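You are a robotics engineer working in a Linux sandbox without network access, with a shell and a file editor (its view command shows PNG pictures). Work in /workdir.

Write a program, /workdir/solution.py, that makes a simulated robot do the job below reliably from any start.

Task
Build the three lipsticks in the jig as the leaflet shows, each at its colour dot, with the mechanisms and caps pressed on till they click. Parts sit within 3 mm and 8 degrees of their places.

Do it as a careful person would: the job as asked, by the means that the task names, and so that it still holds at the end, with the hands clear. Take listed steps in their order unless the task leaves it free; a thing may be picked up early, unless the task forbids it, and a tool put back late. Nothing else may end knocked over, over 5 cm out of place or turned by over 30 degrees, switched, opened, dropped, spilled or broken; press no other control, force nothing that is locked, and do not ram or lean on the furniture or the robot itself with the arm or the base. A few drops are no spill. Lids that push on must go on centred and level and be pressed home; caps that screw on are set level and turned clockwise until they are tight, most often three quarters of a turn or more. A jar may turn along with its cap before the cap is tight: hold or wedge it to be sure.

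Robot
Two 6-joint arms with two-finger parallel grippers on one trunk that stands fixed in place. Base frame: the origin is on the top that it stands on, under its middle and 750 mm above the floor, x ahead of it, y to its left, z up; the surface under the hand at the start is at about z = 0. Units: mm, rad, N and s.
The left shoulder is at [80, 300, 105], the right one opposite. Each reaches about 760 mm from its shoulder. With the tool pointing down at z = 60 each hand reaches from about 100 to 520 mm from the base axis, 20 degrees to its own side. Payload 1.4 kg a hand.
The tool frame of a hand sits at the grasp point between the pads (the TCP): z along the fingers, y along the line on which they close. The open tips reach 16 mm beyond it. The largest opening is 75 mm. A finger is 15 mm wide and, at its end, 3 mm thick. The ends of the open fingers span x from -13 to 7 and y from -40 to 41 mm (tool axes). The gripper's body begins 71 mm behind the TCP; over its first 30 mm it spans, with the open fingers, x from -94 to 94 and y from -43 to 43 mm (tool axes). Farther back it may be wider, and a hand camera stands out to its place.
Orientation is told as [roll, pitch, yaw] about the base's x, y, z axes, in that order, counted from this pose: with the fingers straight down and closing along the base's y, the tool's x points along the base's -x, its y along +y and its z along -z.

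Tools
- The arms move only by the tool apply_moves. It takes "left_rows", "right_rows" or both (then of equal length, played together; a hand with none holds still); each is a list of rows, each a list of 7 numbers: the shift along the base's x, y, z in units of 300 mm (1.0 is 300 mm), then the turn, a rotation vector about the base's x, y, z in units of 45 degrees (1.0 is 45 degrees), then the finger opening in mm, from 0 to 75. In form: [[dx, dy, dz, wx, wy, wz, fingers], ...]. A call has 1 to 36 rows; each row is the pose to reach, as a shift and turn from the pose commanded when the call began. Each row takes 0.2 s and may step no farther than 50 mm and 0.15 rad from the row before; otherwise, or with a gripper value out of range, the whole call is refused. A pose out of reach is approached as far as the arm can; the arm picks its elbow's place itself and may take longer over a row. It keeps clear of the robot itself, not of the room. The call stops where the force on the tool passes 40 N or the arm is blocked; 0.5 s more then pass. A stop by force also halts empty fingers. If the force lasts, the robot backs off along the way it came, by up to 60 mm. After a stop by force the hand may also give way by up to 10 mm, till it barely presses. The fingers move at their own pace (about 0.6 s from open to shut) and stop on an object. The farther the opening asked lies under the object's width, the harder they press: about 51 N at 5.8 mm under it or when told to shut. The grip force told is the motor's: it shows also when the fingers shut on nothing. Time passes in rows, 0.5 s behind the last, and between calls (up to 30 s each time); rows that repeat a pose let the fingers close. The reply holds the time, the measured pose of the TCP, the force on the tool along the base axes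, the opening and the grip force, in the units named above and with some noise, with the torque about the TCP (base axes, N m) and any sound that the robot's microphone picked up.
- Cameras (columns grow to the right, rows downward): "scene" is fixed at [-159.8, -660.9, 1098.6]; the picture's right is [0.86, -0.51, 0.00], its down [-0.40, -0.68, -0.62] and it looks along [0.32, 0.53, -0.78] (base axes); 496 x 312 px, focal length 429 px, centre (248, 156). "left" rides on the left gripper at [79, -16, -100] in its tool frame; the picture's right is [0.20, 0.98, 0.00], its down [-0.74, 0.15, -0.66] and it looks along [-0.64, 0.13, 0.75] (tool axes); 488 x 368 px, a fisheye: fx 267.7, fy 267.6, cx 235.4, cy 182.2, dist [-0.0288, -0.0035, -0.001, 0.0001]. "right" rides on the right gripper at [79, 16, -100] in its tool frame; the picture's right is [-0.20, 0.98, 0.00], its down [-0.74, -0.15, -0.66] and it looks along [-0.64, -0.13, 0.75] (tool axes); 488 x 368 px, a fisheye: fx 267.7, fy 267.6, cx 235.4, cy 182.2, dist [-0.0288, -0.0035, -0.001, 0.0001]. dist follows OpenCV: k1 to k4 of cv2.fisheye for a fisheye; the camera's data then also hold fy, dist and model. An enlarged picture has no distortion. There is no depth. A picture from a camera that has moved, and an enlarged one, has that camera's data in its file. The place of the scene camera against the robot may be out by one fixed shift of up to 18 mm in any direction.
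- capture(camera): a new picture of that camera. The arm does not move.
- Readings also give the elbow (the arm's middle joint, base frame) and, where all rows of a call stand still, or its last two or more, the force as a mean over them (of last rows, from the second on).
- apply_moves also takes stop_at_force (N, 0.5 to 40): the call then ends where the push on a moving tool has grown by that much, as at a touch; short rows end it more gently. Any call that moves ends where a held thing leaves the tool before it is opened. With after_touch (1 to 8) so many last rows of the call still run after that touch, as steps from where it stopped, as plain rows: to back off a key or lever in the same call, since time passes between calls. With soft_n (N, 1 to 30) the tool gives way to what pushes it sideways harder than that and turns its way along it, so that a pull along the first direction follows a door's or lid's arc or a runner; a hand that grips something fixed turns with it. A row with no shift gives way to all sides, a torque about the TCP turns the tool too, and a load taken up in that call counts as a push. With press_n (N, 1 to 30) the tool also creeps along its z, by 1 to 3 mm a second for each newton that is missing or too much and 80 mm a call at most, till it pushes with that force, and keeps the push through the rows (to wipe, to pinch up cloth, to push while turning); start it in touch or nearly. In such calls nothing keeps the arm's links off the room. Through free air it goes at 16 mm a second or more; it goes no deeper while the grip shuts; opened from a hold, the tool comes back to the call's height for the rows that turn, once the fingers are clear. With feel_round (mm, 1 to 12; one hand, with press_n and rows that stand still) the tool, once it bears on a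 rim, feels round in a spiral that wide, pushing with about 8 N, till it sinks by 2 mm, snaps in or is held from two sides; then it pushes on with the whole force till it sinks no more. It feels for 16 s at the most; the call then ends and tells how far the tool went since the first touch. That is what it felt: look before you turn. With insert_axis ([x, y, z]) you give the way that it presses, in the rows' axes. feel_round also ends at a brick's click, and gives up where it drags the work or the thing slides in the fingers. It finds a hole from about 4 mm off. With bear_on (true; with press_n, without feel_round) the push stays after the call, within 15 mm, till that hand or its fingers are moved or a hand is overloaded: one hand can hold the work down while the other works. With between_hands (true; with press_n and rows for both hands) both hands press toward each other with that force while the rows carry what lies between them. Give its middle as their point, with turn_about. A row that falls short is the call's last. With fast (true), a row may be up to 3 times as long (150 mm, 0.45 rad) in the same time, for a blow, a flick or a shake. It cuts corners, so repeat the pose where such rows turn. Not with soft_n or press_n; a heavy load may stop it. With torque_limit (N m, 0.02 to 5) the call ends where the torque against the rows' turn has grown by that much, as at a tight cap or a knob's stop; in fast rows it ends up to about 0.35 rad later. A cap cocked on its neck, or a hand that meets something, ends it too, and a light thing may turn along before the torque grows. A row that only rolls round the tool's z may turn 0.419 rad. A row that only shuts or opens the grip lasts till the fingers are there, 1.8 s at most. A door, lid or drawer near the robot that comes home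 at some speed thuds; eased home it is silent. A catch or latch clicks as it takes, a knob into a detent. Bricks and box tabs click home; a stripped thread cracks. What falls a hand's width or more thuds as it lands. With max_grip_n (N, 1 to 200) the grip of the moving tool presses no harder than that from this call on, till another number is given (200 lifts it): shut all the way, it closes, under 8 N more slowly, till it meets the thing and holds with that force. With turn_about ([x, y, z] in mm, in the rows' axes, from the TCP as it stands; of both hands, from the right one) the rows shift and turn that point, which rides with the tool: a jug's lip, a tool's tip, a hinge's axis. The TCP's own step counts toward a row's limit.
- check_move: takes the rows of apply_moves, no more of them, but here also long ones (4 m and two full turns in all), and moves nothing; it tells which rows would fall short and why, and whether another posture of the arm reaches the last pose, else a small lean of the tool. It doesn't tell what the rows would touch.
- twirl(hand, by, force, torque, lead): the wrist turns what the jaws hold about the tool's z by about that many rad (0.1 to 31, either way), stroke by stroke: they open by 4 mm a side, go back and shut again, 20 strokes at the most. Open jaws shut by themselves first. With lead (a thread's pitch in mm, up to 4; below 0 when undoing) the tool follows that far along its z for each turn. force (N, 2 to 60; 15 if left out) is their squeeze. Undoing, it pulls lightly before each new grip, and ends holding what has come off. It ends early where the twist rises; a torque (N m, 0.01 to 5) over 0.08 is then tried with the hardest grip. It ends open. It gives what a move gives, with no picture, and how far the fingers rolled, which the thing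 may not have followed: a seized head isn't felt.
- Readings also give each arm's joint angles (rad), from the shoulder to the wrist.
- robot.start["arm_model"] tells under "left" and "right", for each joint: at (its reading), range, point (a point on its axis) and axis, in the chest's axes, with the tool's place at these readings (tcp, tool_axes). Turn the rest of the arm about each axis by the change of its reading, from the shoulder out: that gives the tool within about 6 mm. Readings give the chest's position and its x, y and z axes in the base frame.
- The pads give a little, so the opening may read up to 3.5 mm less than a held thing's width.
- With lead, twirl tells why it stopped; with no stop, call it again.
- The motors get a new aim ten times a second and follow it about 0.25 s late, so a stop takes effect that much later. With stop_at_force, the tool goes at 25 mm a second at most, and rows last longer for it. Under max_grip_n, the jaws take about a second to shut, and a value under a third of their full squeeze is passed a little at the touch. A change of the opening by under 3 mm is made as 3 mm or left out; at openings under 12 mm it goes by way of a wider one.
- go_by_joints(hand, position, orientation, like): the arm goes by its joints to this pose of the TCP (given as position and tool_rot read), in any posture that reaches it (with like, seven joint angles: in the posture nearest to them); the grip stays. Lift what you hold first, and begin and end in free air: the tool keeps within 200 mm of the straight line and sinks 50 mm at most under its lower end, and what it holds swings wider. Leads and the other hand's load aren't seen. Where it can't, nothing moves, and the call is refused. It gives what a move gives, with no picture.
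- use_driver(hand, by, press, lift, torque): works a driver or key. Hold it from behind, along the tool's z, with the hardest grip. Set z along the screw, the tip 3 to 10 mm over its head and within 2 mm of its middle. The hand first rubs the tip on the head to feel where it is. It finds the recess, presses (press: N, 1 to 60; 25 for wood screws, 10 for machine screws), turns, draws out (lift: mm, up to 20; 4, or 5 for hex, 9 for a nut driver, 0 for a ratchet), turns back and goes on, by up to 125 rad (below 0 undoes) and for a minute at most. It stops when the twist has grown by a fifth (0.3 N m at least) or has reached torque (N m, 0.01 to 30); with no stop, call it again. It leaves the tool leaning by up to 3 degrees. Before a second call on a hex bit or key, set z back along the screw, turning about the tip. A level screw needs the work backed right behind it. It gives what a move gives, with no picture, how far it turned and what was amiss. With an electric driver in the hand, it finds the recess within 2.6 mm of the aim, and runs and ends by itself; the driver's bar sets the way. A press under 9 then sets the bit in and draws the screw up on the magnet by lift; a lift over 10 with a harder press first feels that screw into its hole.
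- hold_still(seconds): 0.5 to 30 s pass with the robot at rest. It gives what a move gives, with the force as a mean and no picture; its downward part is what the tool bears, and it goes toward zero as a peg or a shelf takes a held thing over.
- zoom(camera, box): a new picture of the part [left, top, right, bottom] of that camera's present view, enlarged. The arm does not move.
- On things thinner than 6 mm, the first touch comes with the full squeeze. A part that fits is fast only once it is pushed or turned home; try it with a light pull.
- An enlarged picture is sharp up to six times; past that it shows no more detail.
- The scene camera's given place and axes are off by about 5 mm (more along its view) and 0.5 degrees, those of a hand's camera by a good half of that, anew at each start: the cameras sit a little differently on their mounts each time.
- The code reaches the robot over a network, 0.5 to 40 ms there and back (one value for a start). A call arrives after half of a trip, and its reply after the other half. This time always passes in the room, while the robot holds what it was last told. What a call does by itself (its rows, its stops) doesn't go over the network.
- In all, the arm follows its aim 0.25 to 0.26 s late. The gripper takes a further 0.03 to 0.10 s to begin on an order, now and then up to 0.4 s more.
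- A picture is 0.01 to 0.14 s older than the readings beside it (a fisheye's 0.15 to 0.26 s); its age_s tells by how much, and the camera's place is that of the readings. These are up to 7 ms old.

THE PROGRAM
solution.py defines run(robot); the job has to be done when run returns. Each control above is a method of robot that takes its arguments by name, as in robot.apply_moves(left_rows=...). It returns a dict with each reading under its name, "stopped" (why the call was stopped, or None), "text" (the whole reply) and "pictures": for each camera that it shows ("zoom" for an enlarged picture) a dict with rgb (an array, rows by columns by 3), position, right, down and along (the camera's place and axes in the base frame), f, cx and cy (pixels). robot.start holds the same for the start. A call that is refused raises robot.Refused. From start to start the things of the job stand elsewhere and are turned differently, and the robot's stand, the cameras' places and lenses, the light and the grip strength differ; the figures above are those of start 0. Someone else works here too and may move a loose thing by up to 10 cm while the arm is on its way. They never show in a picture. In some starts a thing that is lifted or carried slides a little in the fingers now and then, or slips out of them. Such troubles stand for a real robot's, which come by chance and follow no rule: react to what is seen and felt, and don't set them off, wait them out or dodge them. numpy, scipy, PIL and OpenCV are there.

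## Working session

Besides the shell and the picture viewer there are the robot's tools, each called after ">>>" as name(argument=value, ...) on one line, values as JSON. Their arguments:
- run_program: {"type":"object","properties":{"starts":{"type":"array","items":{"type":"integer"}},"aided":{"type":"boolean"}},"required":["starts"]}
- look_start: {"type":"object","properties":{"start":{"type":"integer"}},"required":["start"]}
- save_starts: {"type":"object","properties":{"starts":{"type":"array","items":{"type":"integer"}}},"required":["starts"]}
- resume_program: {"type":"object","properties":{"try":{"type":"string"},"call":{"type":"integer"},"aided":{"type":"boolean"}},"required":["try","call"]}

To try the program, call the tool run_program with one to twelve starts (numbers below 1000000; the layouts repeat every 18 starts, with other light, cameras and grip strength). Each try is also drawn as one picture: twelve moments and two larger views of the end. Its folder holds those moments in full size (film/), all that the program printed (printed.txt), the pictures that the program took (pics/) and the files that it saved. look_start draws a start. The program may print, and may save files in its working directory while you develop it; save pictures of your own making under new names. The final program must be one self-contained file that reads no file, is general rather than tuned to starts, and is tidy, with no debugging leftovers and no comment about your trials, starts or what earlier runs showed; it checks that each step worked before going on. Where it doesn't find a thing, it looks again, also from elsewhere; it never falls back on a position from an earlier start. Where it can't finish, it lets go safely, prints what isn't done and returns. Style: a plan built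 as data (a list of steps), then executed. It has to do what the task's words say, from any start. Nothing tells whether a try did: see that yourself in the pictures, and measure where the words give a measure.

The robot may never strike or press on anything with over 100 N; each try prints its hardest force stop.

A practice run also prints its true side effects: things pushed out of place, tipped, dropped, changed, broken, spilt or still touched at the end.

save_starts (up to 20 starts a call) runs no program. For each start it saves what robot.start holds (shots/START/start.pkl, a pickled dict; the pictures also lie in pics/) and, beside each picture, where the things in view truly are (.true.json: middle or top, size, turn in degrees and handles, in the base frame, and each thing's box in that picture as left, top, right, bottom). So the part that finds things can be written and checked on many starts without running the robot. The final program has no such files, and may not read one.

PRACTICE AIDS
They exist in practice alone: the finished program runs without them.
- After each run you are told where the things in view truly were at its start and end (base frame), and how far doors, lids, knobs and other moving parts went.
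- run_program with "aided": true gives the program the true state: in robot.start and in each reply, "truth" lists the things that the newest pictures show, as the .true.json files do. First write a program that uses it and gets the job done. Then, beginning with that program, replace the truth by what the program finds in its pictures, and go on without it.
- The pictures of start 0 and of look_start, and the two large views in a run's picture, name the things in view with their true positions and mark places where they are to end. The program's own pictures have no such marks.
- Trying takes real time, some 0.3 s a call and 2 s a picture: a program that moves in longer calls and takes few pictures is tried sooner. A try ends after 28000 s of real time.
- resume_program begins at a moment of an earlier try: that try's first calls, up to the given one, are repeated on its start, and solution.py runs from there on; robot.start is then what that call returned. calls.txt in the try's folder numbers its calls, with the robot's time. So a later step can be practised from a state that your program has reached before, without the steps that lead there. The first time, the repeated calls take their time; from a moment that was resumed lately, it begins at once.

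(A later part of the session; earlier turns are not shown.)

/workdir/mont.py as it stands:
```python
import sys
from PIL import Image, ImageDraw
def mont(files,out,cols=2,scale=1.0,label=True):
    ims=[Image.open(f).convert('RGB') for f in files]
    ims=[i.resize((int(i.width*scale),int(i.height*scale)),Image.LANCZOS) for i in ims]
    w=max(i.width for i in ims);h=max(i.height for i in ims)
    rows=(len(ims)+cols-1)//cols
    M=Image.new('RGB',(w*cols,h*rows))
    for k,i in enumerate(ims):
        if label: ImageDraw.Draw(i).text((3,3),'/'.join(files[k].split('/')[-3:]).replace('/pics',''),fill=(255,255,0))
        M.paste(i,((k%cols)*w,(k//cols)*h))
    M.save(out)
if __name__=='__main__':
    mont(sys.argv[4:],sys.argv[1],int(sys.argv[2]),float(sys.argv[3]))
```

```bash
cd /workdir; ls runs/005_start0 runs/005_start0/pics; cut -c1-150 runs/005_start0/printed.txt | sed 's/step //' | grep -v '^\(left_\|right_\|chest\)' | head -62
```

```text
runs/005_start0:
calls.txt
film
film.png
log.pkl
pics
printed.txt
solution.py

runs/005_start0/pics:
000_left.json
000_left.png
000_right.json
000_right.png
000_scene.json
000_scene.png
077_left.json
077_left.png
078_zoom.json
078_zoom.png
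/workdir/runs/005_start0 True
 [0. 0. 0.] [0. 0. 0.] -> [397.6, 296.7, 105.5] [-0.004, 0.019, -0.002] [0.007, 0.447, 0.0, 1.358, 1.358, 1.567, 0.007] [0.3, 0.4, -0.3] 0.7 [] 0.3
clock: 0.7
left joints allow a turn about the tool's z of: [2.094, -2.094]
left hand would fall short: row 1 (row 1: joint 4 at its end (1 is at the shoulder); short by 537.0 mm and 0.0 rad; no clear posture reaches the last 
 [ 0.  0. 50.] [0. 0. 0.] -> [408.2, 296.0, 148.0] [-0.003, -0.035, -0.002] [0.009, 0.456, 0.0, 1.168, 1.484, 1.567, 0.007] [-2.1, 0.5, -1.1] 1.6 [] 0
 [-100. -150.    0.] [0. 0. 0.] -> [297.8, 146.2, 147.2] [-0.003, 0.024, 0.0] [0.492, 0.208, 0.0, 1.511, 1.442, 1.557, 0.492] [1.1, 0.2, 0.9] 3.8 [] 0
 [0. 0. 0.] [0. 0. 0.] -> [297.6, 146.6, 147.7] [-0.003, 0.024, 0.0] [0.49, 0.206, 0.0, 1.511, 1.443, 1.555, 0.492] [0.3, -0.7, 0.0] 5.5 [] 0.62
[1. 0. 0.] [0. 0. 0.] -> [298.0, 147.1, 147.5] [-0.003, 0.024, 0.002] [0.489, 0.206, 0.0, 1.511, 1.443, 1.557, 0.49] [-0.8, 0.3, -1.3] 6.2 [] 0.3
[1. 0. 0.] [0. 0. 0.] -> [299.3, 146.9, 148.2] [-0.007, 0.019, 0.004] [0.487, 0.208, 0.0, 1.508, 1.44, 1.557, 0.49] [0.4, 0.0, 0.2] 6.9 [] 0.28
[1. 0. 0.] [0. 0. 0.] -> [299.6, 146.5, 148.6] [-0.007, 0.019, 0.002] [0.489, 0.209, 0.0, 1.504, 1.443, 1.557, 0.489] [0.6, 1.1, -0.6] 7.6 [] 0.2
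[1. 0. 0.] [0. 0. 0.] -> [300.3, 146.5, 148.9] [-0.007, 0.019, 0.002] [0.487, 0.211, 0.0, 1.499, 1.443, 1.557, 0.489] [-0.8, 0.3, -0.9] 8.3 [] 0.
[1. 0. 0.] [0. 0. 0.] -> [301.3, 146.4, 149.2] [-0.007, 0.017, 0.002] [0.487, 0.215, 0.0, 1.496, 1.445, 1.557, 0.489] [-0.6, 0.8, -0.6] 9.0 [] 0.
[1. 0. 0.] [0. 0. 0.] -> [302.3, 145.9, 148.9] [-0.007, 0.02, 0.002] [0.485, 0.218, 0.0, 1.491, 1.447, 1.557, 0.487] [-1.0, 0.4, -0.6] 9.7 [] 0.2
[1. 0. 0.] [0. 0. 0.] -> [302.8, 145.7, 148.7] [-0.005, 0.019, -0.002] [0.485, 0.222, 0.0, 1.487, 1.447, 1.557, 0.483] [-2.4, 1.1, -1.5] 10.4 [] 
[1. 0. 0.] [0. 0. 0.] -> [304.1, 145.9, 149.4] [-0.007, 0.018, 0.0] [0.483, 0.225, 0.0, 1.482, 1.449, 1.557, 0.483] [0.1, -0.4, -1.1] 11.1 [] 0.2
[1. 0. 0.] [0. 0. 0.] -> [304.5, 146.2, 148.6] [-0.005, 0.021, 0.0] [0.482, 0.229, 0.0, 1.48, 1.449, 1.557, 0.483] [-2.7, 0.4, -1.3] 11.8 [] 0.36
[1. 0. 0.] [0. 0. 0.] -> [306.0, 146.0, 149.1] [-0.007, 0.019, 0.0] [0.48, 0.232, 0.0, 1.473, 1.45, 1.557, 0.48] [-0.9, 0.2, -0.1] 12.6 [] 0.28
[-1.  0.  0.] [0. 0. 0.] -> [306.0, 146.0, 149.1] [-0.007, 0.018, 0.0] [0.48, 0.232, 0.0, 1.473, 1.45, 1.557, 0.48] [-0.3, -0.7, -0.5] 13.3 [] 0.
[-1.  0.  0.] [0. 0. 0.] -> [305.2, 145.7, 148.8] [-0.005, 0.021, -0.002] [0.483, 0.232, 0.0, 1.475, 1.45, 1.557, 0.482] [0.1, 0.2, 0.3] 14.0 [] 
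[-1.  0.  0.] [0. 0. 0.] -> [304.0, 146.2, 147.9] [-0.004, 0.022, -0.002] [0.483, 0.229, 0.0, 1.482, 1.449, 1.557, 0.482] [0.6, -1.1, -0.1] 14.7 
[-1.  0.  0.] [0. 0. 0.] -> [303.8, 146.2, 148.2] [-0.004, 0.022, -0.002] [0.483, 0.229, 0.0, 1.482, 1.449, 1.557, 0.482] [0.4, 0.5, 0.8] 15.4 []
[-1.  0.  0.] [0. 0. 0.] -> [302.4, 146.8, 148.4] [-0.004, 0.024, -0.002] [0.483, 0.223, 0.0, 1.487, 1.45, 1.557, 0.482] [1.2, 0.3, -0.3] 16.1 []
[-1.  0.  0.] [0. 0. 0.] -> [301.2, 147.0, 147.9] [-0.004, 0.024, -0.004] [0.485, 0.218, 0.0, 1.496, 1.447, 1.557, 0.482] [2.6, -0.1, 1.0] 16.8 [
[-1.  0.  0.] [0. 0. 0.] -> [300.2, 146.8, 148.2] [-0.004, 0.024, -0.002] [0.487, 0.216, 0.0, 1.497, 1.447, 1.557, 0.485] [0.9, -0.4, 0.9] 17.5 [
[-1.  0.  0.] [0. 0. 0.] -> [299.5, 146.9, 147.6] [-0.004, 0.024, -0.002] [0.489, 0.213, 0.0, 1.504, 1.445, 1.557, 0.487] [0.8, 0.1, 0.9] 18.2 []
[-1.  0.  0.] [0. 0. 0.] -> [298.7, 146.9, 147.9] [-0.004, 0.024, -0.002] [0.489, 0.211, 0.0, 1.506, 1.445, 1.557, 0.489] [0.9, -0.5, -0.1] 18.9 
[-1.  0.  0.] [0. 0. 0.] -> [298.2, 146.6, 148.4] [-0.004, 0.022, -0.002] [0.49, 0.208, 0.0, 1.506, 1.445, 1.557, 0.49] [1.1, -0.5, 0.4] 19.7 [] 
[0. 1. 0.] [0. 0. 0.] -> [297.7, 147.0, 148.0] [-0.004, 0.024, 0.0] [0.489, 0.206, 0.0, 1.511, 1.443, 1.557, 0.489] [0.3, 0.3, 0.1] 20.4 [] 0.28
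[0. 1. 0.] [0. 0. 0.] -> [297.9, 147.5, 148.0] [-0.004, 0.024, 0.0] [0.487, 0.206, 0.0, 1.511, 1.443, 1.557, 0.489] [0.7, -0.6, 0.2] 21.1 [] 0.28
[0. 1. 0.] [0. 0. 0.] -> [297.2, 149.2, 148.0] [-0.004, 0.024, 0.0] [0.485, 0.201, 0.0, 1.517, 1.443, 1.557, 0.485] [0.3, -0.5, 0.1] 21.8 [] 0.28
[0. 1. 0.] [0. 0. 0.] -> [297.3, 150.3, 147.3] [-0.004, 0.024, 0.0] [0.482, 0.199, 0.0, 1.522, 1.442, 1.557, 0.482] [0.7, -0.7, 0.9] 22.5 [] 0.28
[0. 1. 0.] [0. 0. 0.] -> [296.5, 150.8, 147.6] [-0.003, 0.026, -0.002] [0.482, 0.197, 0.0, 1.524, 1.442, 1.557, 0.48] [-2.7, 2.0, -0.7] 23.2 [] 0
[0. 1. 0.] [0. 0. 0.] -> [297.2, 152.4, 147.5] [-0.003, 0.026, 0.0] [0.476, 0.197, 0.0, 1.524, 1.442, 1.557, 0.476] [1.4, -0.2, 0.1] 23.9 [] 0.29
[0. 1. 0.] [0. 0. 0.] -> [296.6, 152.5, 147.8] [-0.003, 0.024, 0.0] [0.476, 0.194, 0.0, 1.527, 1.442, 1.557, 0.476] [1.1, -0.3, -0.3] 24.6 [] 0.2
[0. 1. 0.] [0. 0. 0.] -> [297.3, 153.8, 147.8] [-0.003, 0.024, 0.0] [0.471, 0.194, 0.0, 1.527, 1.442, 1.557, 0.471] [0.4, -0.3, 0.4] 25.3 [] 0.28
[0. 1. 0.] [0. 0. 0.] -> [297.1, 154.8, 148.1] [-0.003, 0.024, 0.0] [0.469, 0.19, 0.0, 1.529, 1.442, 1.557, 0.469] [-0.4, -0.6, -0.2] 26.0 [] 0.2
[0. 1. 0.] [0. 0. 0.] -> [296.9, 155.8, 147.7] [-0.003, 0.024, 0.0] [0.466, 0.188, 0.0, 1.534, 1.44, 1.557, 0.466] [0.8, 0.8, 1.2] 26.8 [] 0.28
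[ 0. -1.  0.] [0. 0. 0.] -> [296.6, 155.3, 147.7] [-0.003, 0.024, 0.0] [0.468, 0.188, 0.0, 1.534, 1.44, 1.557, 0.468] [0.0, 0.4, 0.0] 27.5 [] 0.2
[ 0. -1.  0.] [0. 0. 0.] -> [296.9, 155.0, 147.6] [-0.003, 0.024, -0.002] [0.469, 0.188, 0.0, 1.532, 1.44, 1.557, 0.468] [-0.7, 0.3, 0.2] 28.2 []
[ 0. -1.  0.] [0. 0. 0.] -> [296.6, 154.0, 147.8] [-0.003, 0.024, 0.0] [0.473, 0.188, 0.0, 1.532, 1.44, 1.557, 0.471] [-0.6, -0.4, -0.7] 28.9 [] 
[ 0. -1.  0.] [0. 0. 0.] -> [296.3, 153.3, 147.8] [-0.005, 0.023, -0.002] [0.475, 0.188, 0.0, 1.532, 1.438, 1.557, 0.473] [-0.2, 0.6, 0.0] 29.6 [
[ 0. -1.  0.] [0. 0. 0.] -> [296.6, 152.4, 148.3] [-0.006, 0.021, -0.002] [0.476, 0.19, 0.0, 1.529, 1.44, 1.557, 0.476] [-1.8, 0.4, 0.0] 30.3 [] 
[ 0. -1.  0.] [0. 0. 0.] -> [296.0, 151.8, 148.5] [-0.006, 0.021, -0.002] [0.48, 0.188, 0.0, 1.529, 1.44, 1.557, 0.478] [0.2, 0.2, 0.3] 31.0 [] 0
[ 0. -1.  0.] [0. 0. 0.] -> [296.6, 150.1, 148.6] [-0.007, 0.019, -0.002] [0.483, 0.194, 0.0, 1.524, 1.44, 1.557, 0.482] [-1.3, 0.3, 0.2] 31.7 []
[ 0. -1.  0.] [0. 0. 0.] -> [296.9, 149.4, 149.0] [-0.007, 0.019, -0.002] [0.485, 0.194, 0.0, 1.52, 1.44, 1.557, 0.483] [-0.4, 1.0, -0.2] 32.4 []
[ 0. -1.  0.] [0. 0. 0.] -> [297.1, 147.9, 148.9] [-0.007, 0.018, -0.002] [0.489, 0.197, 0.0, 1.517, 1.442, 1.557, 0.487] [-0.9, 0.8, -0.5] 33.1 
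[ 0. -1.  0.] [0. 0. 0.] -> [296.9, 147.2, 148.3] [-0.005, 0.021, -0.002] [0.49, 0.201, 0.0, 1.517, 1.44, 1.557, 0.489] [-0.4, 0.8, -0.3] 33.8 []
[0. 0. 1.] [0. 0. 0.] -> [296.6, 147.0, 148.8] [-0.005, 0.021, -0.002] [0.492, 0.199, 0.0, 1.515, 1.443, 1.557, 0.49] [-0.8, 1.2, -0.2] 34.5 [] 0
[0. 0. 1.] [0. 0. 0.] -> [297.4, 146.8, 150.3] [-0.007, 0.017, 0.0] [0.49, 0.201, 0.0, 1.506, 1.447, 1.557, 0.49] [-0.9, 0.5, -0.5] 35.3 [] 0.28
[0. 0. 1.] [0. 0. 0.] -> [297.6, 147.1, 151.6] [-0.007, 0.017, 0.0] [0.49, 0.201, 0.0, 1.501, 1.452, 1.557, 0.49] [-0.2, -0.1, -0.5] 36.0 [] 0.28
[0. 0. 1.] [0. 0. 0.] -> [297.3, 146.9, 153.1] [-0.007, 0.017, 0.0] [0.49, 0.201, 0.0, 1.496, 1.457, 1.557, 0.49] [-0.4, 0.1, -0.6] 36.7 [] 0.28
[0. 0. 1.] [0. 0. 0.] -> [297.0, 147.1, 153.2] [-0.007, 0.019, 0.0] [0.49, 0.201, 0.0, 1.496, 1.459, 1.557, 0.49] [0.3, 0.0, -0.7] 37.4 [] 0.27
[0. 0. 1.] [0. 0. 0.] -> [297.1, 147.4, 154.2] [-0.005, 0.019, 0.0] [0.49, 0.202, 0.0, 1.491, 1.464, 1.557, 0.49] [-1.9, 0.4, -2.2] 38.1 [] 0.27
[0. 0. 1.] [0. 0. 0.] -> [297.0, 147.4, 155.1] [-0.005, 0.019, 0.0] [0.49, 0.202, 0.0, 1.487, 1.468, 1.557, 0.49] [-1.6, 1.4, -0.4] 38.8 [] 0.28
[0. 0. 1.] [0. 0. 0.] -> [297.4, 147.2, 156.7] [-0.007, 0.019, 0.0] [0.49, 0.204, 0.0, 1.478, 1.473, 1.557, 0.49] [-2.4, 1.2, -1.5] 39.5 [] 0.3
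[0. 0. 1.] [0. 0. 0.] -> [297.5, 147.1, 157.8] [-0.007, 0.017, 0.0] [0.49, 0.204, 0.0, 1.473, 1.477, 1.557, 0.49] [0.4, 0.4, -0.5] 40.2 [] 0.35
[0. 0. 1.] [0. 0. 0.] -> [297.3, 147.3, 158.8] [-0.007, 0.017, 0.0] [0.49, 0.204, 0.0, 1.47, 1.482, 1.557, 0.49] [0.1, 0.7, 0.1] 40.9 [] 0.27
[ 0.  0. -1.] [0. 0. 0.] -> [297.4, 147.2, 158.8] [-0.007, 0.017, 0.0] [0.49, 0.204, 0.0, 1.47, 1.48, 1.557, 0.49] [0.1, 0.3, 0.2] 41.6 [] 0.27
[ 0.  0. -1.] [0. 0. 0.] -> [297.7, 147.0, 158.2] [-0.007, 0.017, 0.0] [0.49, 0.204, 0.0, 1.471, 1.478, 1.557, 0.49] [0.1, 0.2, 0.1] 42.4 [] 0.27
[ 0.  0. -1.] [0. 0. 0.] -> [297.6, 146.4, 157.5] [-0.009, 0.016, 0.0] [0.49, 0.204, 0.0, 1.475, 1.475, 1.557, 0.492] [2.1, -0.3, 1.4] 43.2 [] 0.
[ 0.  0. -1.] [0. 0. 0.] -> [297.1, 146.9, 155.3] [-0.005, 0.021, 0.0] [0.49, 0.204, 0.0, 1.484, 1.47, 1.557, 0.492] [0.4, -0.6, -0.2] 43.9 [] 0.
```

```bash
cd /workdir; cat > dev/h.py <<'EOF'
"""dev harness"""
import pickle, time
import numpy as np
from scipy.spatial.transform import Rotation as Rot
R0=np.diag([-1.,1.,-1.])
def rpy2R(r): return Rot.from_euler('xyz',r).as_matrix()@R0
def R2rpy(R): return Rot.from_matrix(R@R0.T).as_euler('xyz')
def toolR(yaw,tilt=0.):
    """yaw about z; tilt>0: fingers point outward"""
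    return Rot.from_euler('z',yaw).as_matrix()@Rot.from_euler('y',-tilt).as_matrix()@R0
BASE={'left':np.array([60.,300.]),'right':np.array([60.,-300.])}
def az(hand,p): return float(np.arctan2(p[1]-BASE[hand][1],p[0]-BASE[hand][0]))
class H:
    def __init__(s,robot):
        s.r=robot; s.last=robot.start; s.log=[]; s.g={'left':75,'right':75}; s.truth=robot.start.get('truth')
    def pose(s,h): return np.array(s.last[h+'_position']),rpy2R(s.last[h+'_tool_rot'])
    def note(s,r):
        if 'clock' in r: s.last=r
        if r.get('truth'): s.truth=r['truth']
        return r
    def rel(s,h,d,w=(0,0,0),g=None,hold=0,step=30,**kw):
        d=np.array(d,float);w=np.array(w,float)
        if g is not None: s.g[h]=g
        n=int(max(1,np.ceil(np.linalg.norm(d)/step),np.ceil(np.linalg.norm(w)/0.12)))
        rows=[list(d*k/n/300)+list(w*k/n/(np.pi/4))+[s.g[h]] for k in range(1,n+1)]
        rows+=[rows[-1]]*hold
        return s.note(s.r.apply_moves(**{h+'_rows':rows},**kw))
    def goto(s,h,p,R,g=None,it=2,**kw):
        for k in range(it):
            p0,Rc=s.pose(h)
            r=s.rel(h,np.array(p)-p0,Rot.from_matrix(R@Rc.T).as_rotvec(),g,hold=1,**kw)
        return r
    def pic(s,cam,box=None,tag='',hand=None):
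        r=s.r.capture(camera=cam) if box is None else s.r.zoom(camera=cam,box=[float(b) for b in box])
        s.note(r)
        p=r['pictures'][cam if box is None else 'zoom']
        s.log.append(dict(tag=tag,cam=cam,box=box,pic=p,read={k:v for k,v in s.last.items() if k not in('pictures','text','truth')},truth=r.get('truth')))
        return p
    def save(s): pickle.dump(s.log,open('log.pkl','wb'))
    def show(s,h,tag=''):
        r=s.last
        print(tag,r[h+'_position'],r[h+'_tool_rot'],r[h+'_joint angles'],'F',r[h+'_wrist_force'],'w',r[h+'_width'],r[h+'_grasp_force'],r['stopped'])
EOF
cat > solution.py <<'EOF'
import sys; sys.path.insert(0,'/workdir/dev')
from h import *
def run(robot):
    h=H(robot)
    def look(hand,p,z,tilt=0,zoom=True,yaw=None):
        y=az(hand,p) if yaw is None else yaw
        h.goto(hand,[p[0],p[1],z],toolR(y,tilt)); h.show(hand)
        h.pic(hand)
        if zoom: h.pic(hand,[175,50,295,140])
    look('left',[263,261],150,-0.3,False)
    look('left',[263,261],85)
    look('left',[322,269],80)
    look('left',[389,220],95)
    look('left',[342,87],95)
    look('left',[270,0],150)
    look('left',[270,0],80)
    look('left',[300,300],150,zoom=False)
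    look('right',[290,-269],150,-0.3,False)
    look('right',[290,-269],80)
    look('right',[357,-221],90)
    look('right',[409,-285],100)
    h.save()
EOF
```

```text
(no output)
```

>>> run_program(starts=[0])

```text
start 0: the program ran to its end; ended at 28 s after 45 calls; force stops 0; side effects: none; picture: runs/006_start0/film.png
truly, at the start (base frame, mm): red lipstick base middle [263.0, 261.0, 19.0], turned -83.0 degrees; steel weight middle [297.0, -213.0, 10.0], turned -98.0 degrees; pink dummy bullet middle [173.0, 22.0, 20.0], turned 167.0 degrees; gold collar middle [322.0, 269.0, 9.0], turned -83.0 degrees; black lipstick base middle [270.0, 206.0, 19.0], turned -83.0 degrees; steel weight middle [290.0, -269.0, 10.0], turned -98.0 degrees; red dummy bullet middle [342.0, 87.0, 20.0], turned -16.0 degrees; gold collar middle [357.0, -221.0, 9.0], turned -98.0 degrees; teal lipstick base middle [256.0, 317.0, 19.0], turned -83.0 degrees; steel weight middle [282.0, -324.0, 10.0], turned -98.0 degrees; purple dummy bullet middle [104.0, -56.0, 20.0], turned 85.0 degrees; gold collar middle [342.0, -332.0, 9.0], turned -98.0 degrees; silver mechanism middle [416.0, -229.0, 31.0], turned -98.0 degrees; red lipstick cap middle [389.0, 220.0, 24.0], turned -83.0 degrees; silver mechanism middle [409.0, -285.0, 31.0], turned -98.0 degrees; black lipstick cap middle [375.0, 332.0, 24.0], turned -83.0 degrees
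truly, at the end (base frame, mm): red lipstick base middle [263.0, 261.0, 19.0], turned -83.0 degrees; steel weight middle [297.0, -213.0, 10.0], turned -98.0 degrees; pink dummy bullet middle [173.0, 22.0, 20.0], turned 167.0 degrees; gold collar middle [322.0, 269.0, 9.0], turned -83.0 degrees; black lipstick base middle [270.0, 206.0, 19.0], turned -83.0 degrees; steel weight middle [290.0, -269.0, 10.0], turned -98.0 degrees; red dummy bullet middle [342.0, 87.0, 20.0], turned -16.0 degrees; gold collar middle [357.0, -221.0, 9.0], turned -98.0 degrees; teal lipstick base middle [256.0, 317.0, 19.0], turned -83.0 degrees; steel weight middle [282.0, -324.0, 10.0], turned -98.0 degrees; purple dummy bullet middle [104.0, -56.0, 20.0], turned 85.0 degrees; gold collar middle [342.0, -332.0, 9.0], turned -98.0 degrees; silver mechanism middle [416.0, -229.0, 31.0], turned -98.0 degrees; red lipstick cap middle [389.0, 220.0, 24.0], turned -83.0 degrees; silver mechanism middle [409.0, -285.0, 31.0], turned -98.0 degrees; black lipstick cap middle [375.0, 332.0, 24.0], turned -83.0 degrees
 [310.8, 271.1, 130.6] [-0.002, 0.18, -0.127] [0.117, 0.255, 0.0, 1.562, 1.504, 1.571, -0.01] F [0.7, 0.2, 0.1] w 75.0 0.0 None
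 [262.7, 260.5, 85.4] [0.005, 0.0, -0.19] [0.194, -0.068, 0.0, 2.049, 1.161, 1.576, 0.003] F [0.3, 0.4, 0.1] w 75.0 0.1 None
 [322.1, 268.5, 79.9] [0.002, -0.003, -0.117] [0.12, 0.15, 0.0, 1.845, 1.145, 1.573, 0.003] F [0.5, -0.2, 0.6] w 75.0 0.1 None
 [389.9, 220.3, 95.4] [-0.004, 0.002, -0.237] [0.236, 0.436, 0.0, 1.408, 1.299, 1.569, -0.002] F [-0.4, 0.4, -0.1] w 75.0 0.1 None
 [342.4, 86.8, 94.9] [0.002, 0.003, -0.647] [0.648, 0.499, 0.0, 1.319, 1.326, 1.573, 0.0] F [-0.6, 1.1, -0.6] w 75.0 0.1 None
 [280.9, 2.3, 139.6] [0.004, -0.042, -0.935] [0.934, 0.55, 0.0, 1.058, 1.494, 1.574, -0.002] F [1.5, -2.6, 1.0] w 75.0 0.0 None
 [269.5, 0.7, 78.8] [-0.002, 0.009, -0.962] [0.96, 0.557, 0.0, 1.297, 1.297, 1.569, -0.002] F [-0.5, 0.1, -0.8] w 75.0 0.0 None
 [299.3, 299.4, 149.8] [0.0, 0.002, 0.002] [0.002, 0.047, 0.0, 1.679, 1.417, 1.571, 0.003] F [0.0, 0.4, -0.4] w 75.0 0.0 None
 [348.3, -284.2, 134.1] [-0.004, 0.147, 0.061] [0.058, 0.37, 0.0, 1.384, 1.534, 1.576, -0.003] F [0.8, -0.1, 0.6] w 75.0 0.0 None
 [289.2, -269.4, 80.0] [-0.002, 0.002, 0.135] [0.134, 0.03, 0.0, 1.976, 1.136, 1.573, -0.002] F [1.0, -0.1, -0.1] w 75.0 0.0 None
 [358.4, -220.4, 90.6] [0.0, -0.002, 0.262] [0.26, 0.314, 0.0, 1.597, 1.229, 1.571, -0.002] F [0.2, 0.0, 0.0] w 75.0 0.1 None
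 [409.0, -284.7, 100.1] [-0.004, 0.002, 0.045] [0.045, 0.478, 0.0, 1.328, 1.337, 1.574, 0.0] F [-0.8, 0.2, -0.7] w 75.0 0.1 None
```

```bash
cd /workdir; F=($(ls runs/006_start0/pics/*.png | tail -n +4)); python3 mont.py /tmp/m.png 3 1.0 ${F[@]:0:12}; python3 mont.py /tmp/m2.png 3 1.0 ${F[@]:12:9}
```

```text
(no output)
```

View /tmp/m.png

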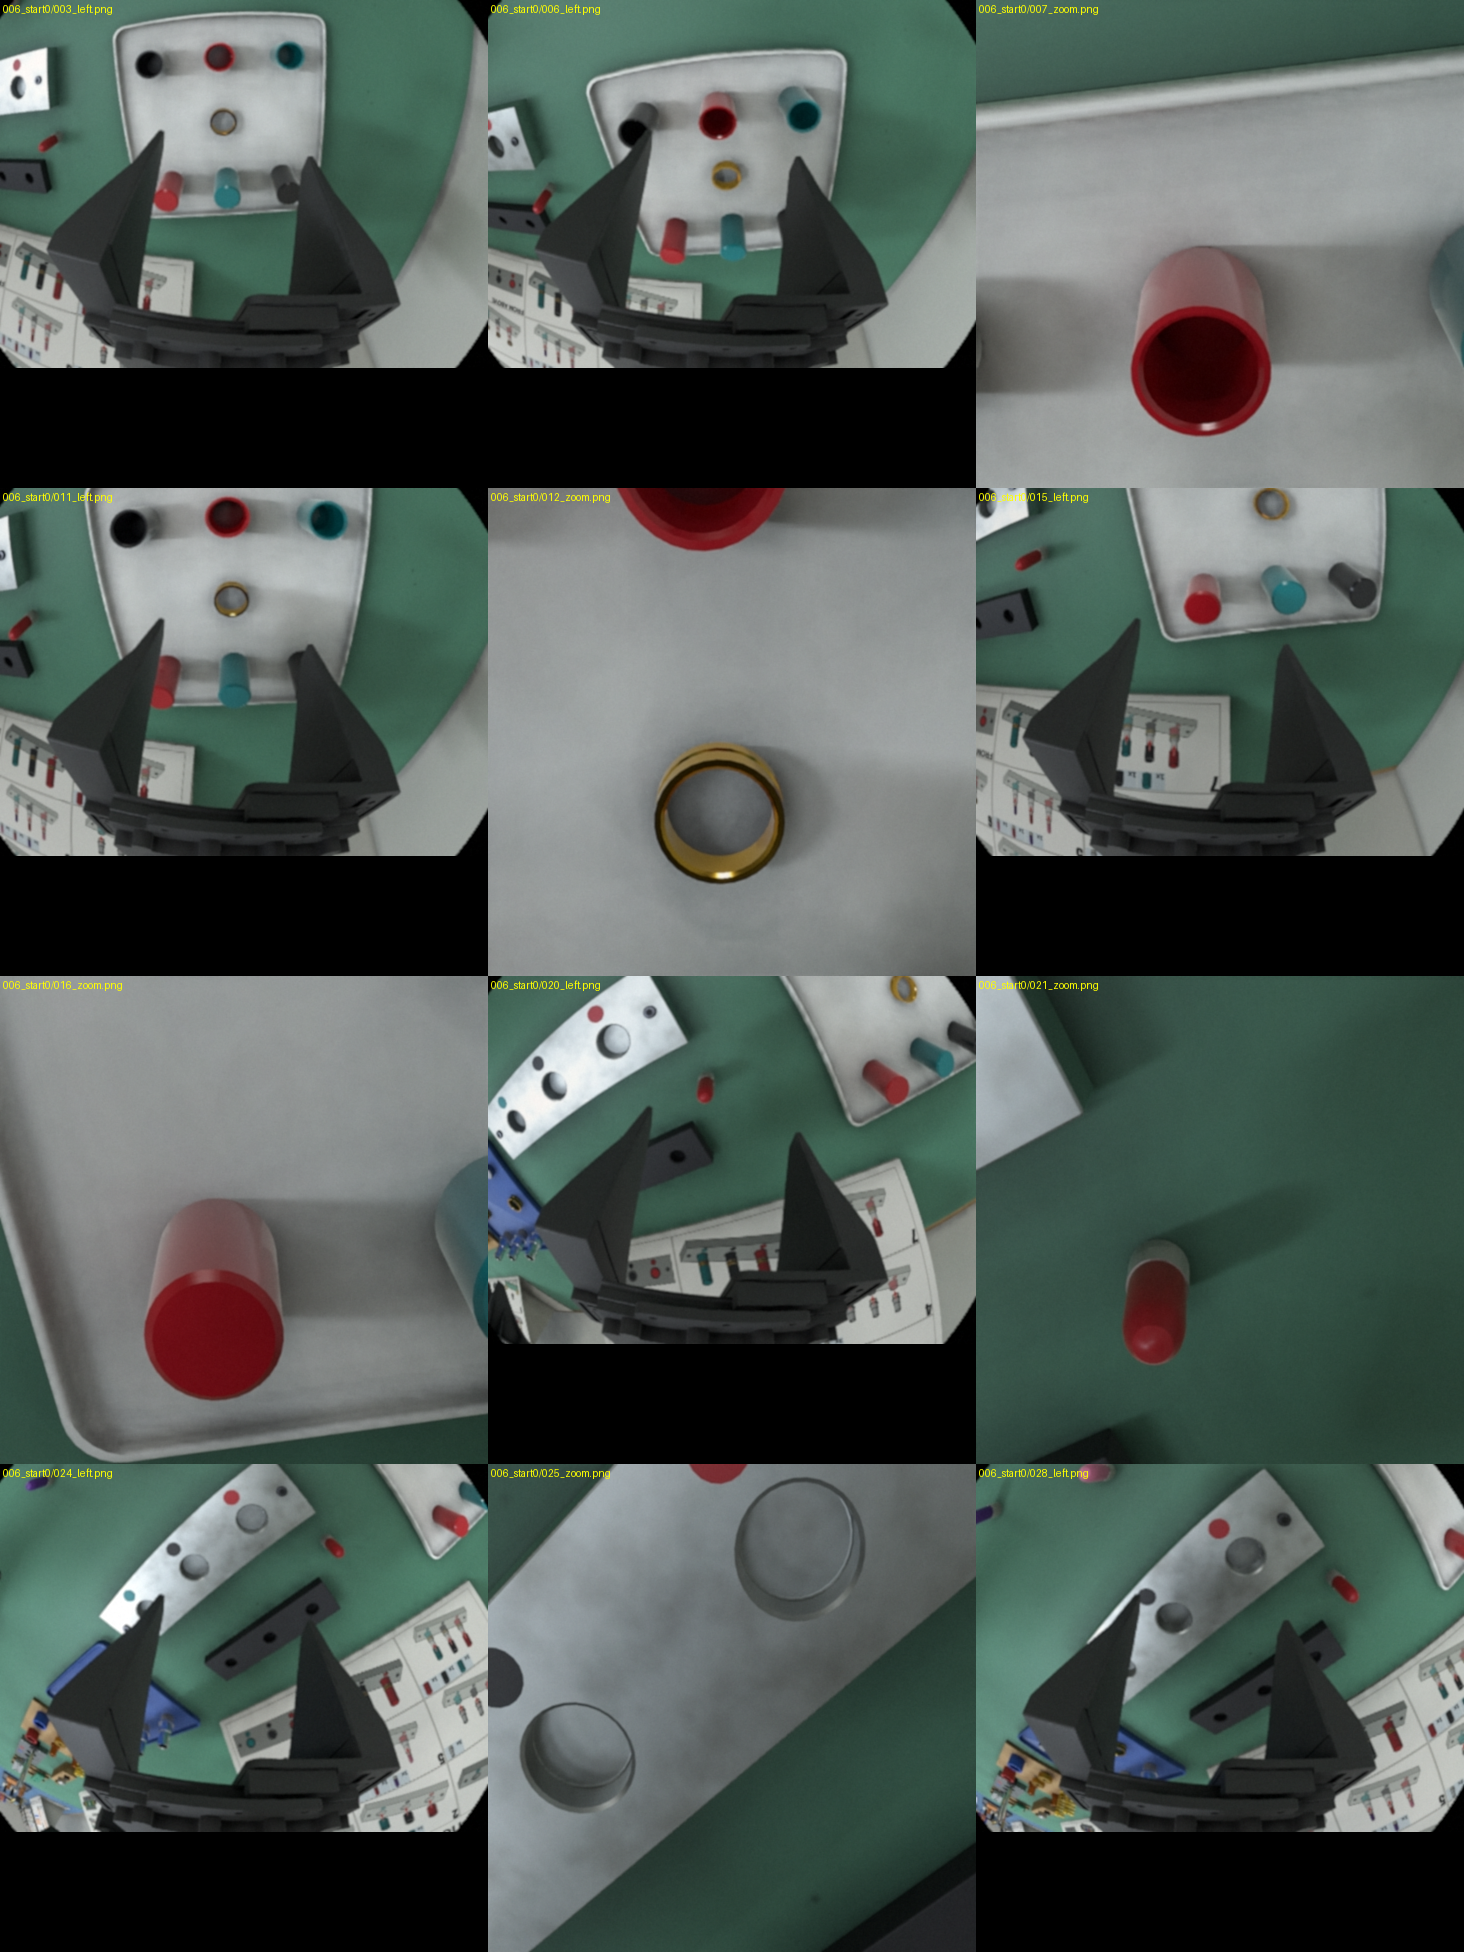

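View /tmp/m2.png

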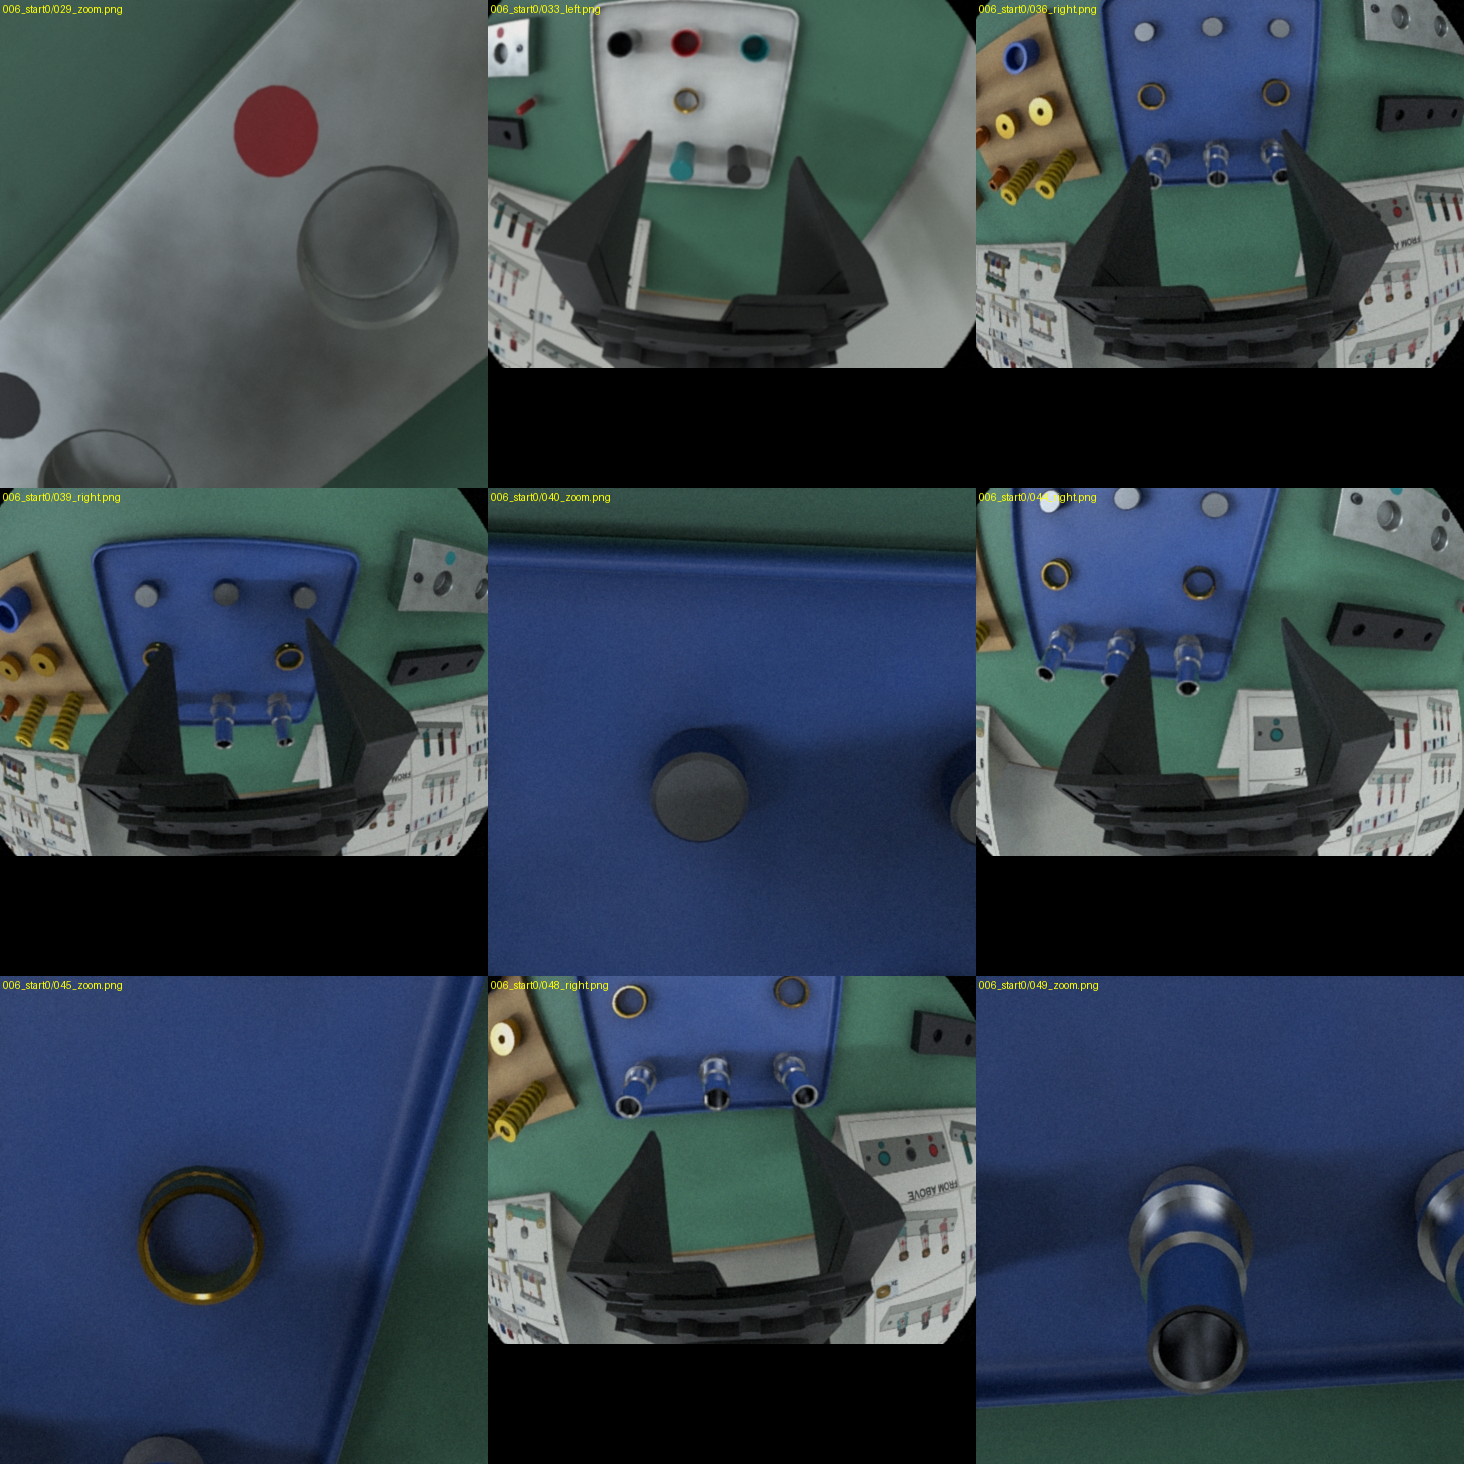

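```bash
cd /workdir; cat > dev/kin.py <<'EOF'
import numpy as np, pickle
from scipy.spatial.transform import Rotation as Rot
from scipy.optimize import least_squares
from h import *
J=[0,1,3,4,5,6]
class Arm:
    def __init__(s,start,hand):
        m=start['arm_model'][hand]; c=np.array(start['chest position'])
        s.at=np.array(m['at'])[J]; s.rng=np.array(m['range'])[J]
        s.pt=np.array(m['point'])[J]+c; s.ax=np.array(m['axis'])[J]; s.ax/=np.linalg.norm(s.ax,axis=1)[:,None]
        s.p0=np.array(m['tcp'])+c; s.R0=Rot.from_matrix(np.array(m['tool_axes']).T).as_matrix()
    def fk(s,q,full=False):
        R=np.eye(3);t=np.zeros(3);P=[];A=[]
        for j in range(6):
            P.append(R@s.pt[j]+t);A.append(R@s.ax[j])
            Rj=Rot.from_rotvec(s.ax[j]*(q[j]-s.at[j])).as_matrix()
            t=t+R@(s.pt[j]-Rj@s.pt[j]);R=R@Rj
        if full: return R@s.p0+t,R@s.R0,np.array(P),np.array(A)
        return R@s.p0+t,R@s.R0
    def jac(s,q):
        p,R,P,A=s.fk(q,True)
        return np.vstack([np.cross(A,p-P).T,A.T])
    def ik(s,p,R,q0=None):
        q=np.array(s.at if q0 is None else q0,float)
        for k in range(40):
            pp,RR=s.fk(q); e=np.r_[p-pp,200*Rot.from_matrix(R@RR.T).as_rotvec()]
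            if np.linalg.norm(e)<1e-3: break
            Jm=s.jac(q)*np.array([1,1,1,200,200,200])[:,None]
            dq=np.linalg.solve(Jm.T@Jm+25*np.eye(6),Jm.T@e); q+=dq*min(1,0.4/max(abs(dq).max(),1e-9))
        return q,np.linalg.norm(e)
    def margin(s,q): return min((q-s.rng[:,0]).min(),(s.rng[:,1]-q).min())
EOF
cat > /tmp/t.py <<'EOF'
import sys; sys.path.insert(0,'/workdir/dev')
from kin import *
st=pickle.load(open('shots/0/start.pkl','rb'))
A=Arm(st,'left')
L=pickle.load(open('runs/006_start0/log.pkl','rb'))
for e in L[:14:2]:
    r=e['read'];q=np.array(r['left_joint angles'])[J];p,R=A.fk(q)
    pic=e['pic'];Rc=np.array([pic['right'],pic['down'],pic['along']]).T
    Rt=rpy2R(r['left_tool_rot'])
    print(np.round(p-r['left_position'],1),np.round(Rot.from_matrix(R@Rt.T).as_rotvec(),4),np.round(Rt.T@(pic['position']-np.array(r['left_position'])),1),np.round(Rot.from_matrix(Rt.T@Rc).as_rotvec(),4))
# reach table: max z for radial distance r and tilt
for tilt in (-20,-10,0,10,20,30):
    out=[]
    for rr in range(100,620,40):
        zs=[z for z in range(10,260,10) if (lambda q,e:e<0.5 and A.margin(q)>0.02 and q[2]>0.25)(*A.ik(np.array([60+rr,300,z]),toolR(0,np.radians(tilt))))]
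        out.append(f"{rr}:{min(zs)}-{max(zs)}" if zs else f"{rr}:-")
    print(tilt,' '.join(out))
EOF
python3 /tmp/t.py
```

```text
[ 0.3 -0.2 -0.2] [ 0.0003 -0.0005 -0.0001] [ 78.6 -15.6 -99.4] [-0.6016 -0.4872  1.3041]
[0.2 0.3 0. ] [ 0.0002  0.0005 -0.0009] [ 78.9 -15.2 -99.4] [-0.5997 -0.4879  1.3056]
[-0.1  0.1 -0.4] [0.0003 0.0015 0.0001] [ 78.8 -15.7 -99.5] [-0.6006 -0.4875  1.3048]
[0.  0.1 0.3] [ 0.002  -0.0009 -0.0009] [ 78.8 -15.7 -99.5] [-0.6018 -0.487   1.3053]
[ 0.2 -0.3 -0. ] [-0.0002 -0.0004 -0.0009] [ 79.  -15.9 -99.8] [-0.5996 -0.4877  1.3056]
[ 0.1  0.  -0.5] [ 0.0016  0.0022 -0.0009] [ 79.3 -15.5 -99.4] [-0.5979 -0.4874  1.3067]
[-0.  -0.2 -0.4] [0.0005 0.0002 0.0001] [ 79.1 -16.2 -99.8] [-0.6003 -0.4869  1.305 ]
-20 100:10-110 140:10-110 180:10-110 220:10-100 260:10-90 300:10-60 340:10-30 380:- 420:- 460:- 500:- 540:- 580:-
-10 100:10-120 140:10-130 180:10-140 220:10-140 260:10-130 300:10-110 340:10-90 380:10-50 420:- 460:- 500:- 540:- 580:-
0 100:10-140 140:10-160 180:10-170 220:10-170 260:10-170 300:10-160 340:10-140 380:10-120 420:10-80 460:10-20 500:- 540:- 580:-
10 100:10-160 140:10-180 180:10-200 220:10-210 260:10-210 300:10-200 340:10-190 380:10-180 420:10-150 460:10-110 500:10-40 540:- 580:-
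20 100:10-180 140:10-210 180:10-230 220:10-250 260:10-250 300:10-250 340:10-240 380:10-230 420:10-210 460:10-180 500:10-130 540:10-50 580:-
30 100:10-210 140:10-250 180:10-250 220:10-250 260:10-250 300:10-250 340:10-250 380:10-250 420:10-250 460:10-240 500:10-200 540:10-140 580:10-70
```

```bash
cd /workdir; cat > solution.py <<'EOF'
import sys; sys.path.insert(0,'/workdir/dev')
from kin import *
def run(robot):
    h=H(robot)
    arms={k:Arm(robot.start,k) for k in ('left','right')}
    h.pic('scene',[210,110,330,215],'jig')
    rng=np.random.default_rng(0)
    def lookat(hand,T,dist,tilt,dyaw,roll=0,zoom=None,tag=''):
        """put T on a ray 25 deg above the picture's centre"""
        T=np.array(T,float)
        R=toolR(az(hand,T)+dyaw,np.radians(tilt))@Rot.from_euler('x',roll).as_matrix()
        s=-16 if hand=='left' else 16
        ray=np.array([-0.35,-s/200,1.0]);ray/=np.linalg.norm(ray)
        cam=T-dist*(R@ray); p=cam-R@np.array([79,s,-100])
        q,e=arms[hand].ik(p,R)
        if e>0.5 or arms[hand].margin(q)<0.03 or p[2]<78 or q[2]<0.3 or p[0]>410: return False
        h.goto(hand,p,R,it=1); h.rel(hand,[0,0,0],hold=1)
        h.pic(hand,tag=tag)
        if zoom: h.pic(hand,zoom,tag=tag)
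        return True
    for hand,tray in (('left',[300,262,4]),('right',[300,-240,4])):
        h.rel(hand,[0,0,30])
        for T,n,tag in (([255,20,15],22,'jig'),(tray,14,'tray')):
            k=0
            while k<n:
                k+=lookat(hand,np.array(T)+np.r_[rng.uniform(-30,30,2),0],rng.uniform(170,270),rng.uniform(-10,30),rng.uniform(-.7,.7),rng.uniform(-.15,.15),[120,0,350,200] if k%2==0 else None,tag)
        h.goto(hand,[330,300 if hand=='left' else -300,130],toolR(0,0),it=1)
    h.save()
EOF
```

```text
(no output)
```

>>> run_program(starts=[7,25])

```text
start 7: the program ran to its end; ended at 210 s after 257 calls; force stops 0; side effects: none; picture: runs/007_start7/film.png
truly, at the start (base frame, mm): red lipstick base middle [249.0, 255.0, 19.0], turned -81.0 degrees; steel weight middle [255.0, -187.0, 10.0], turned -89.0 degrees; pink dummy bullet middle [340.0, 46.0, 20.0], turned 75.0 degrees; gold collar middle [309.0, 264.0, 9.0], turned -81.0 degrees; black lipstick base middle [258.0, 199.0, 19.0], turned -81.0 degrees; steel weight middle [256.0, -243.0, 10.0], turned -89.0 degrees; red dummy bullet middle [339.0, 88.0, 20.0], turned 145.0 degrees; gold collar middle [315.0, -186.0, 9.0], turned -89.0 degrees; teal lipstick base middle [240.0, 310.0, 19.0], turned -81.0 degrees; steel weight middle [257.0, -299.0, 10.0], turned -89.0 degrees; purple dummy bullet middle [90.0, -11.0, 20.0], turned -21.0 degrees; gold collar middle [317.0, -298.0, 9.0], turned -89.0 degrees; silver mechanism middle [375.0, -185.0, 31.0], turned -89.0 degrees; red lipstick cap middle [377.0, 218.0, 24.0], turned -81.0 degrees; silver mechanism middle [376.0, -241.0, 31.0], turned -89.0 degrees; black lipstick cap middle [359.0, 329.0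, 24.0], turned -81.0 degrees
truly, at the end (base frame, mm): red lipstick base middle [298.0, 217.0, 19.0], turned -82.0 degrees; steel weight middle [255.0, -187.0, 10.0], turned -89.0 degrees; pink dummy bullet middle [340.0, 46.0, 20.0], turned 75.0 degrees; gold collar middle [309.0, 264.0, 9.0], turned -81.0 degrees; black lipstick base middle [258.0, 199.0, 19.0], turned -81.0 degrees; steel weight middle [256.0, -243.0, 10.0], turned -89.0 degrees; red dummy bullet middle [339.0, 88.0, 20.0], turned 145.0 degrees; gold collar middle [315.0, -186.0, 9.0], turned -89.0 degrees; teal lipstick base middle [240.0, 310.0, 19.0], turned -81.0 degrees; steel weight middle [257.0, -299.0, 10.0], turned -89.0 degrees; purple dummy bullet middle [90.0, -11.0, 20.0], turned -21.0 degrees; gold collar middle [317.0, -298.0, 9.0], turned -89.0 degrees; silver mechanism middle [375.0, -185.0, 31.0], turned -89.0 degrees; red lipstick cap middle [377.0, 218.0, 24.0], turned -81.0 degrees; silver mechanism middle [376.0, -241.0, 31.0], turned -89.0 degrees; black lipstick cap middle [359.0, 329.0, 24.0], turned -81.0 degrees

start 25: the program ran to its end; ended at 203 s after 257 calls; force stops 0; side effects: none; picture: runs/007_start25/film.png
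truly, at the start (base frame, mm): red lipstick base middle [249.0, 255.0, 19.0], turned -81.0 degrees; steel weight middle [255.0, -187.0, 10.0], turned -89.0 degrees; pink dummy bullet middle [340.0, 46.0, 20.0], turned 75.0 degrees; gold collar middle [309.0, 264.0, 9.0], turned -81.0 degrees; black lipstick base middle [258.0, 199.0, 19.0], turned -81.0 degrees; steel weight middle [256.0, -243.0, 10.0], turned -89.0 degrees; red dummy bullet middle [339.0, 88.0, 20.0], turned 145.0 degrees; gold collar middle [315.0, -186.0, 9.0], turned -89.0 degrees; teal lipstick base middle [240.0, 310.0, 19.0], turned -81.0 degrees; steel weight middle [257.0, -299.0, 10.0], turned -89.0 degrees; purple dummy bullet middle [90.0, -11.0, 20.0], turned -21.0 degrees; gold collar middle [317.0, -298.0, 9.0], turned -89.0 degrees; silver mechanism middle [375.0, -185.0, 31.0], turned -89.0 degrees; red lipstick cap middle [377.0, 218.0, 24.0], turned -81.0 degrees; silver mechanism middle [376.0, -241.0, 31.0], turned -89.0 degrees; black lipstick cap middle [359.0, 329.0, 24.0], turned -81.0 degrees
truly, at the end (base frame, mm): red lipstick base middle [249.0, 255.0, 19.0], turned -81.0 degrees; steel weight middle [255.0, -187.0, 10.0], turned -89.0 degrees; pink dummy bullet middle [340.0, 46.0, 20.0], turned 75.0 degrees; gold collar middle [309.0, 264.0, 9.0], turned -81.0 degrees; black lipstick base middle [258.0, 199.0, 19.0], turned -81.0 degrees; steel weight middle [256.0, -243.0, 10.0], turned -89.0 degrees; red dummy bullet middle [339.0, 88.0, 20.0], turned 145.0 degrees; gold collar middle [315.0, -186.0, 9.0], turned -89.0 degrees; teal lipstick base middle [240.0, 310.0, 19.0], turned -81.0 degrees; steel weight middle [257.0, -299.0, 10.0], turned -89.0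 degrees; purple dummy bullet middle [90.0, -11.0, 20.0], turned -21.0 degrees; gold collar middle [317.0, -298.0, 9.0], turned -89.0 degrees; silver mechanism middle [375.0, -185.0, 31.0], turned -89.0 degrees; red lipstick cap middle [377.0, 218.0, 24.0], turned -81.0 degrees; silver mechanism middle [376.0, -241.0, 31.0], turned -89.0 degrees; black lipstick cap middle [359.0, 329.0, 24.0], turned -81.0 degrees
```

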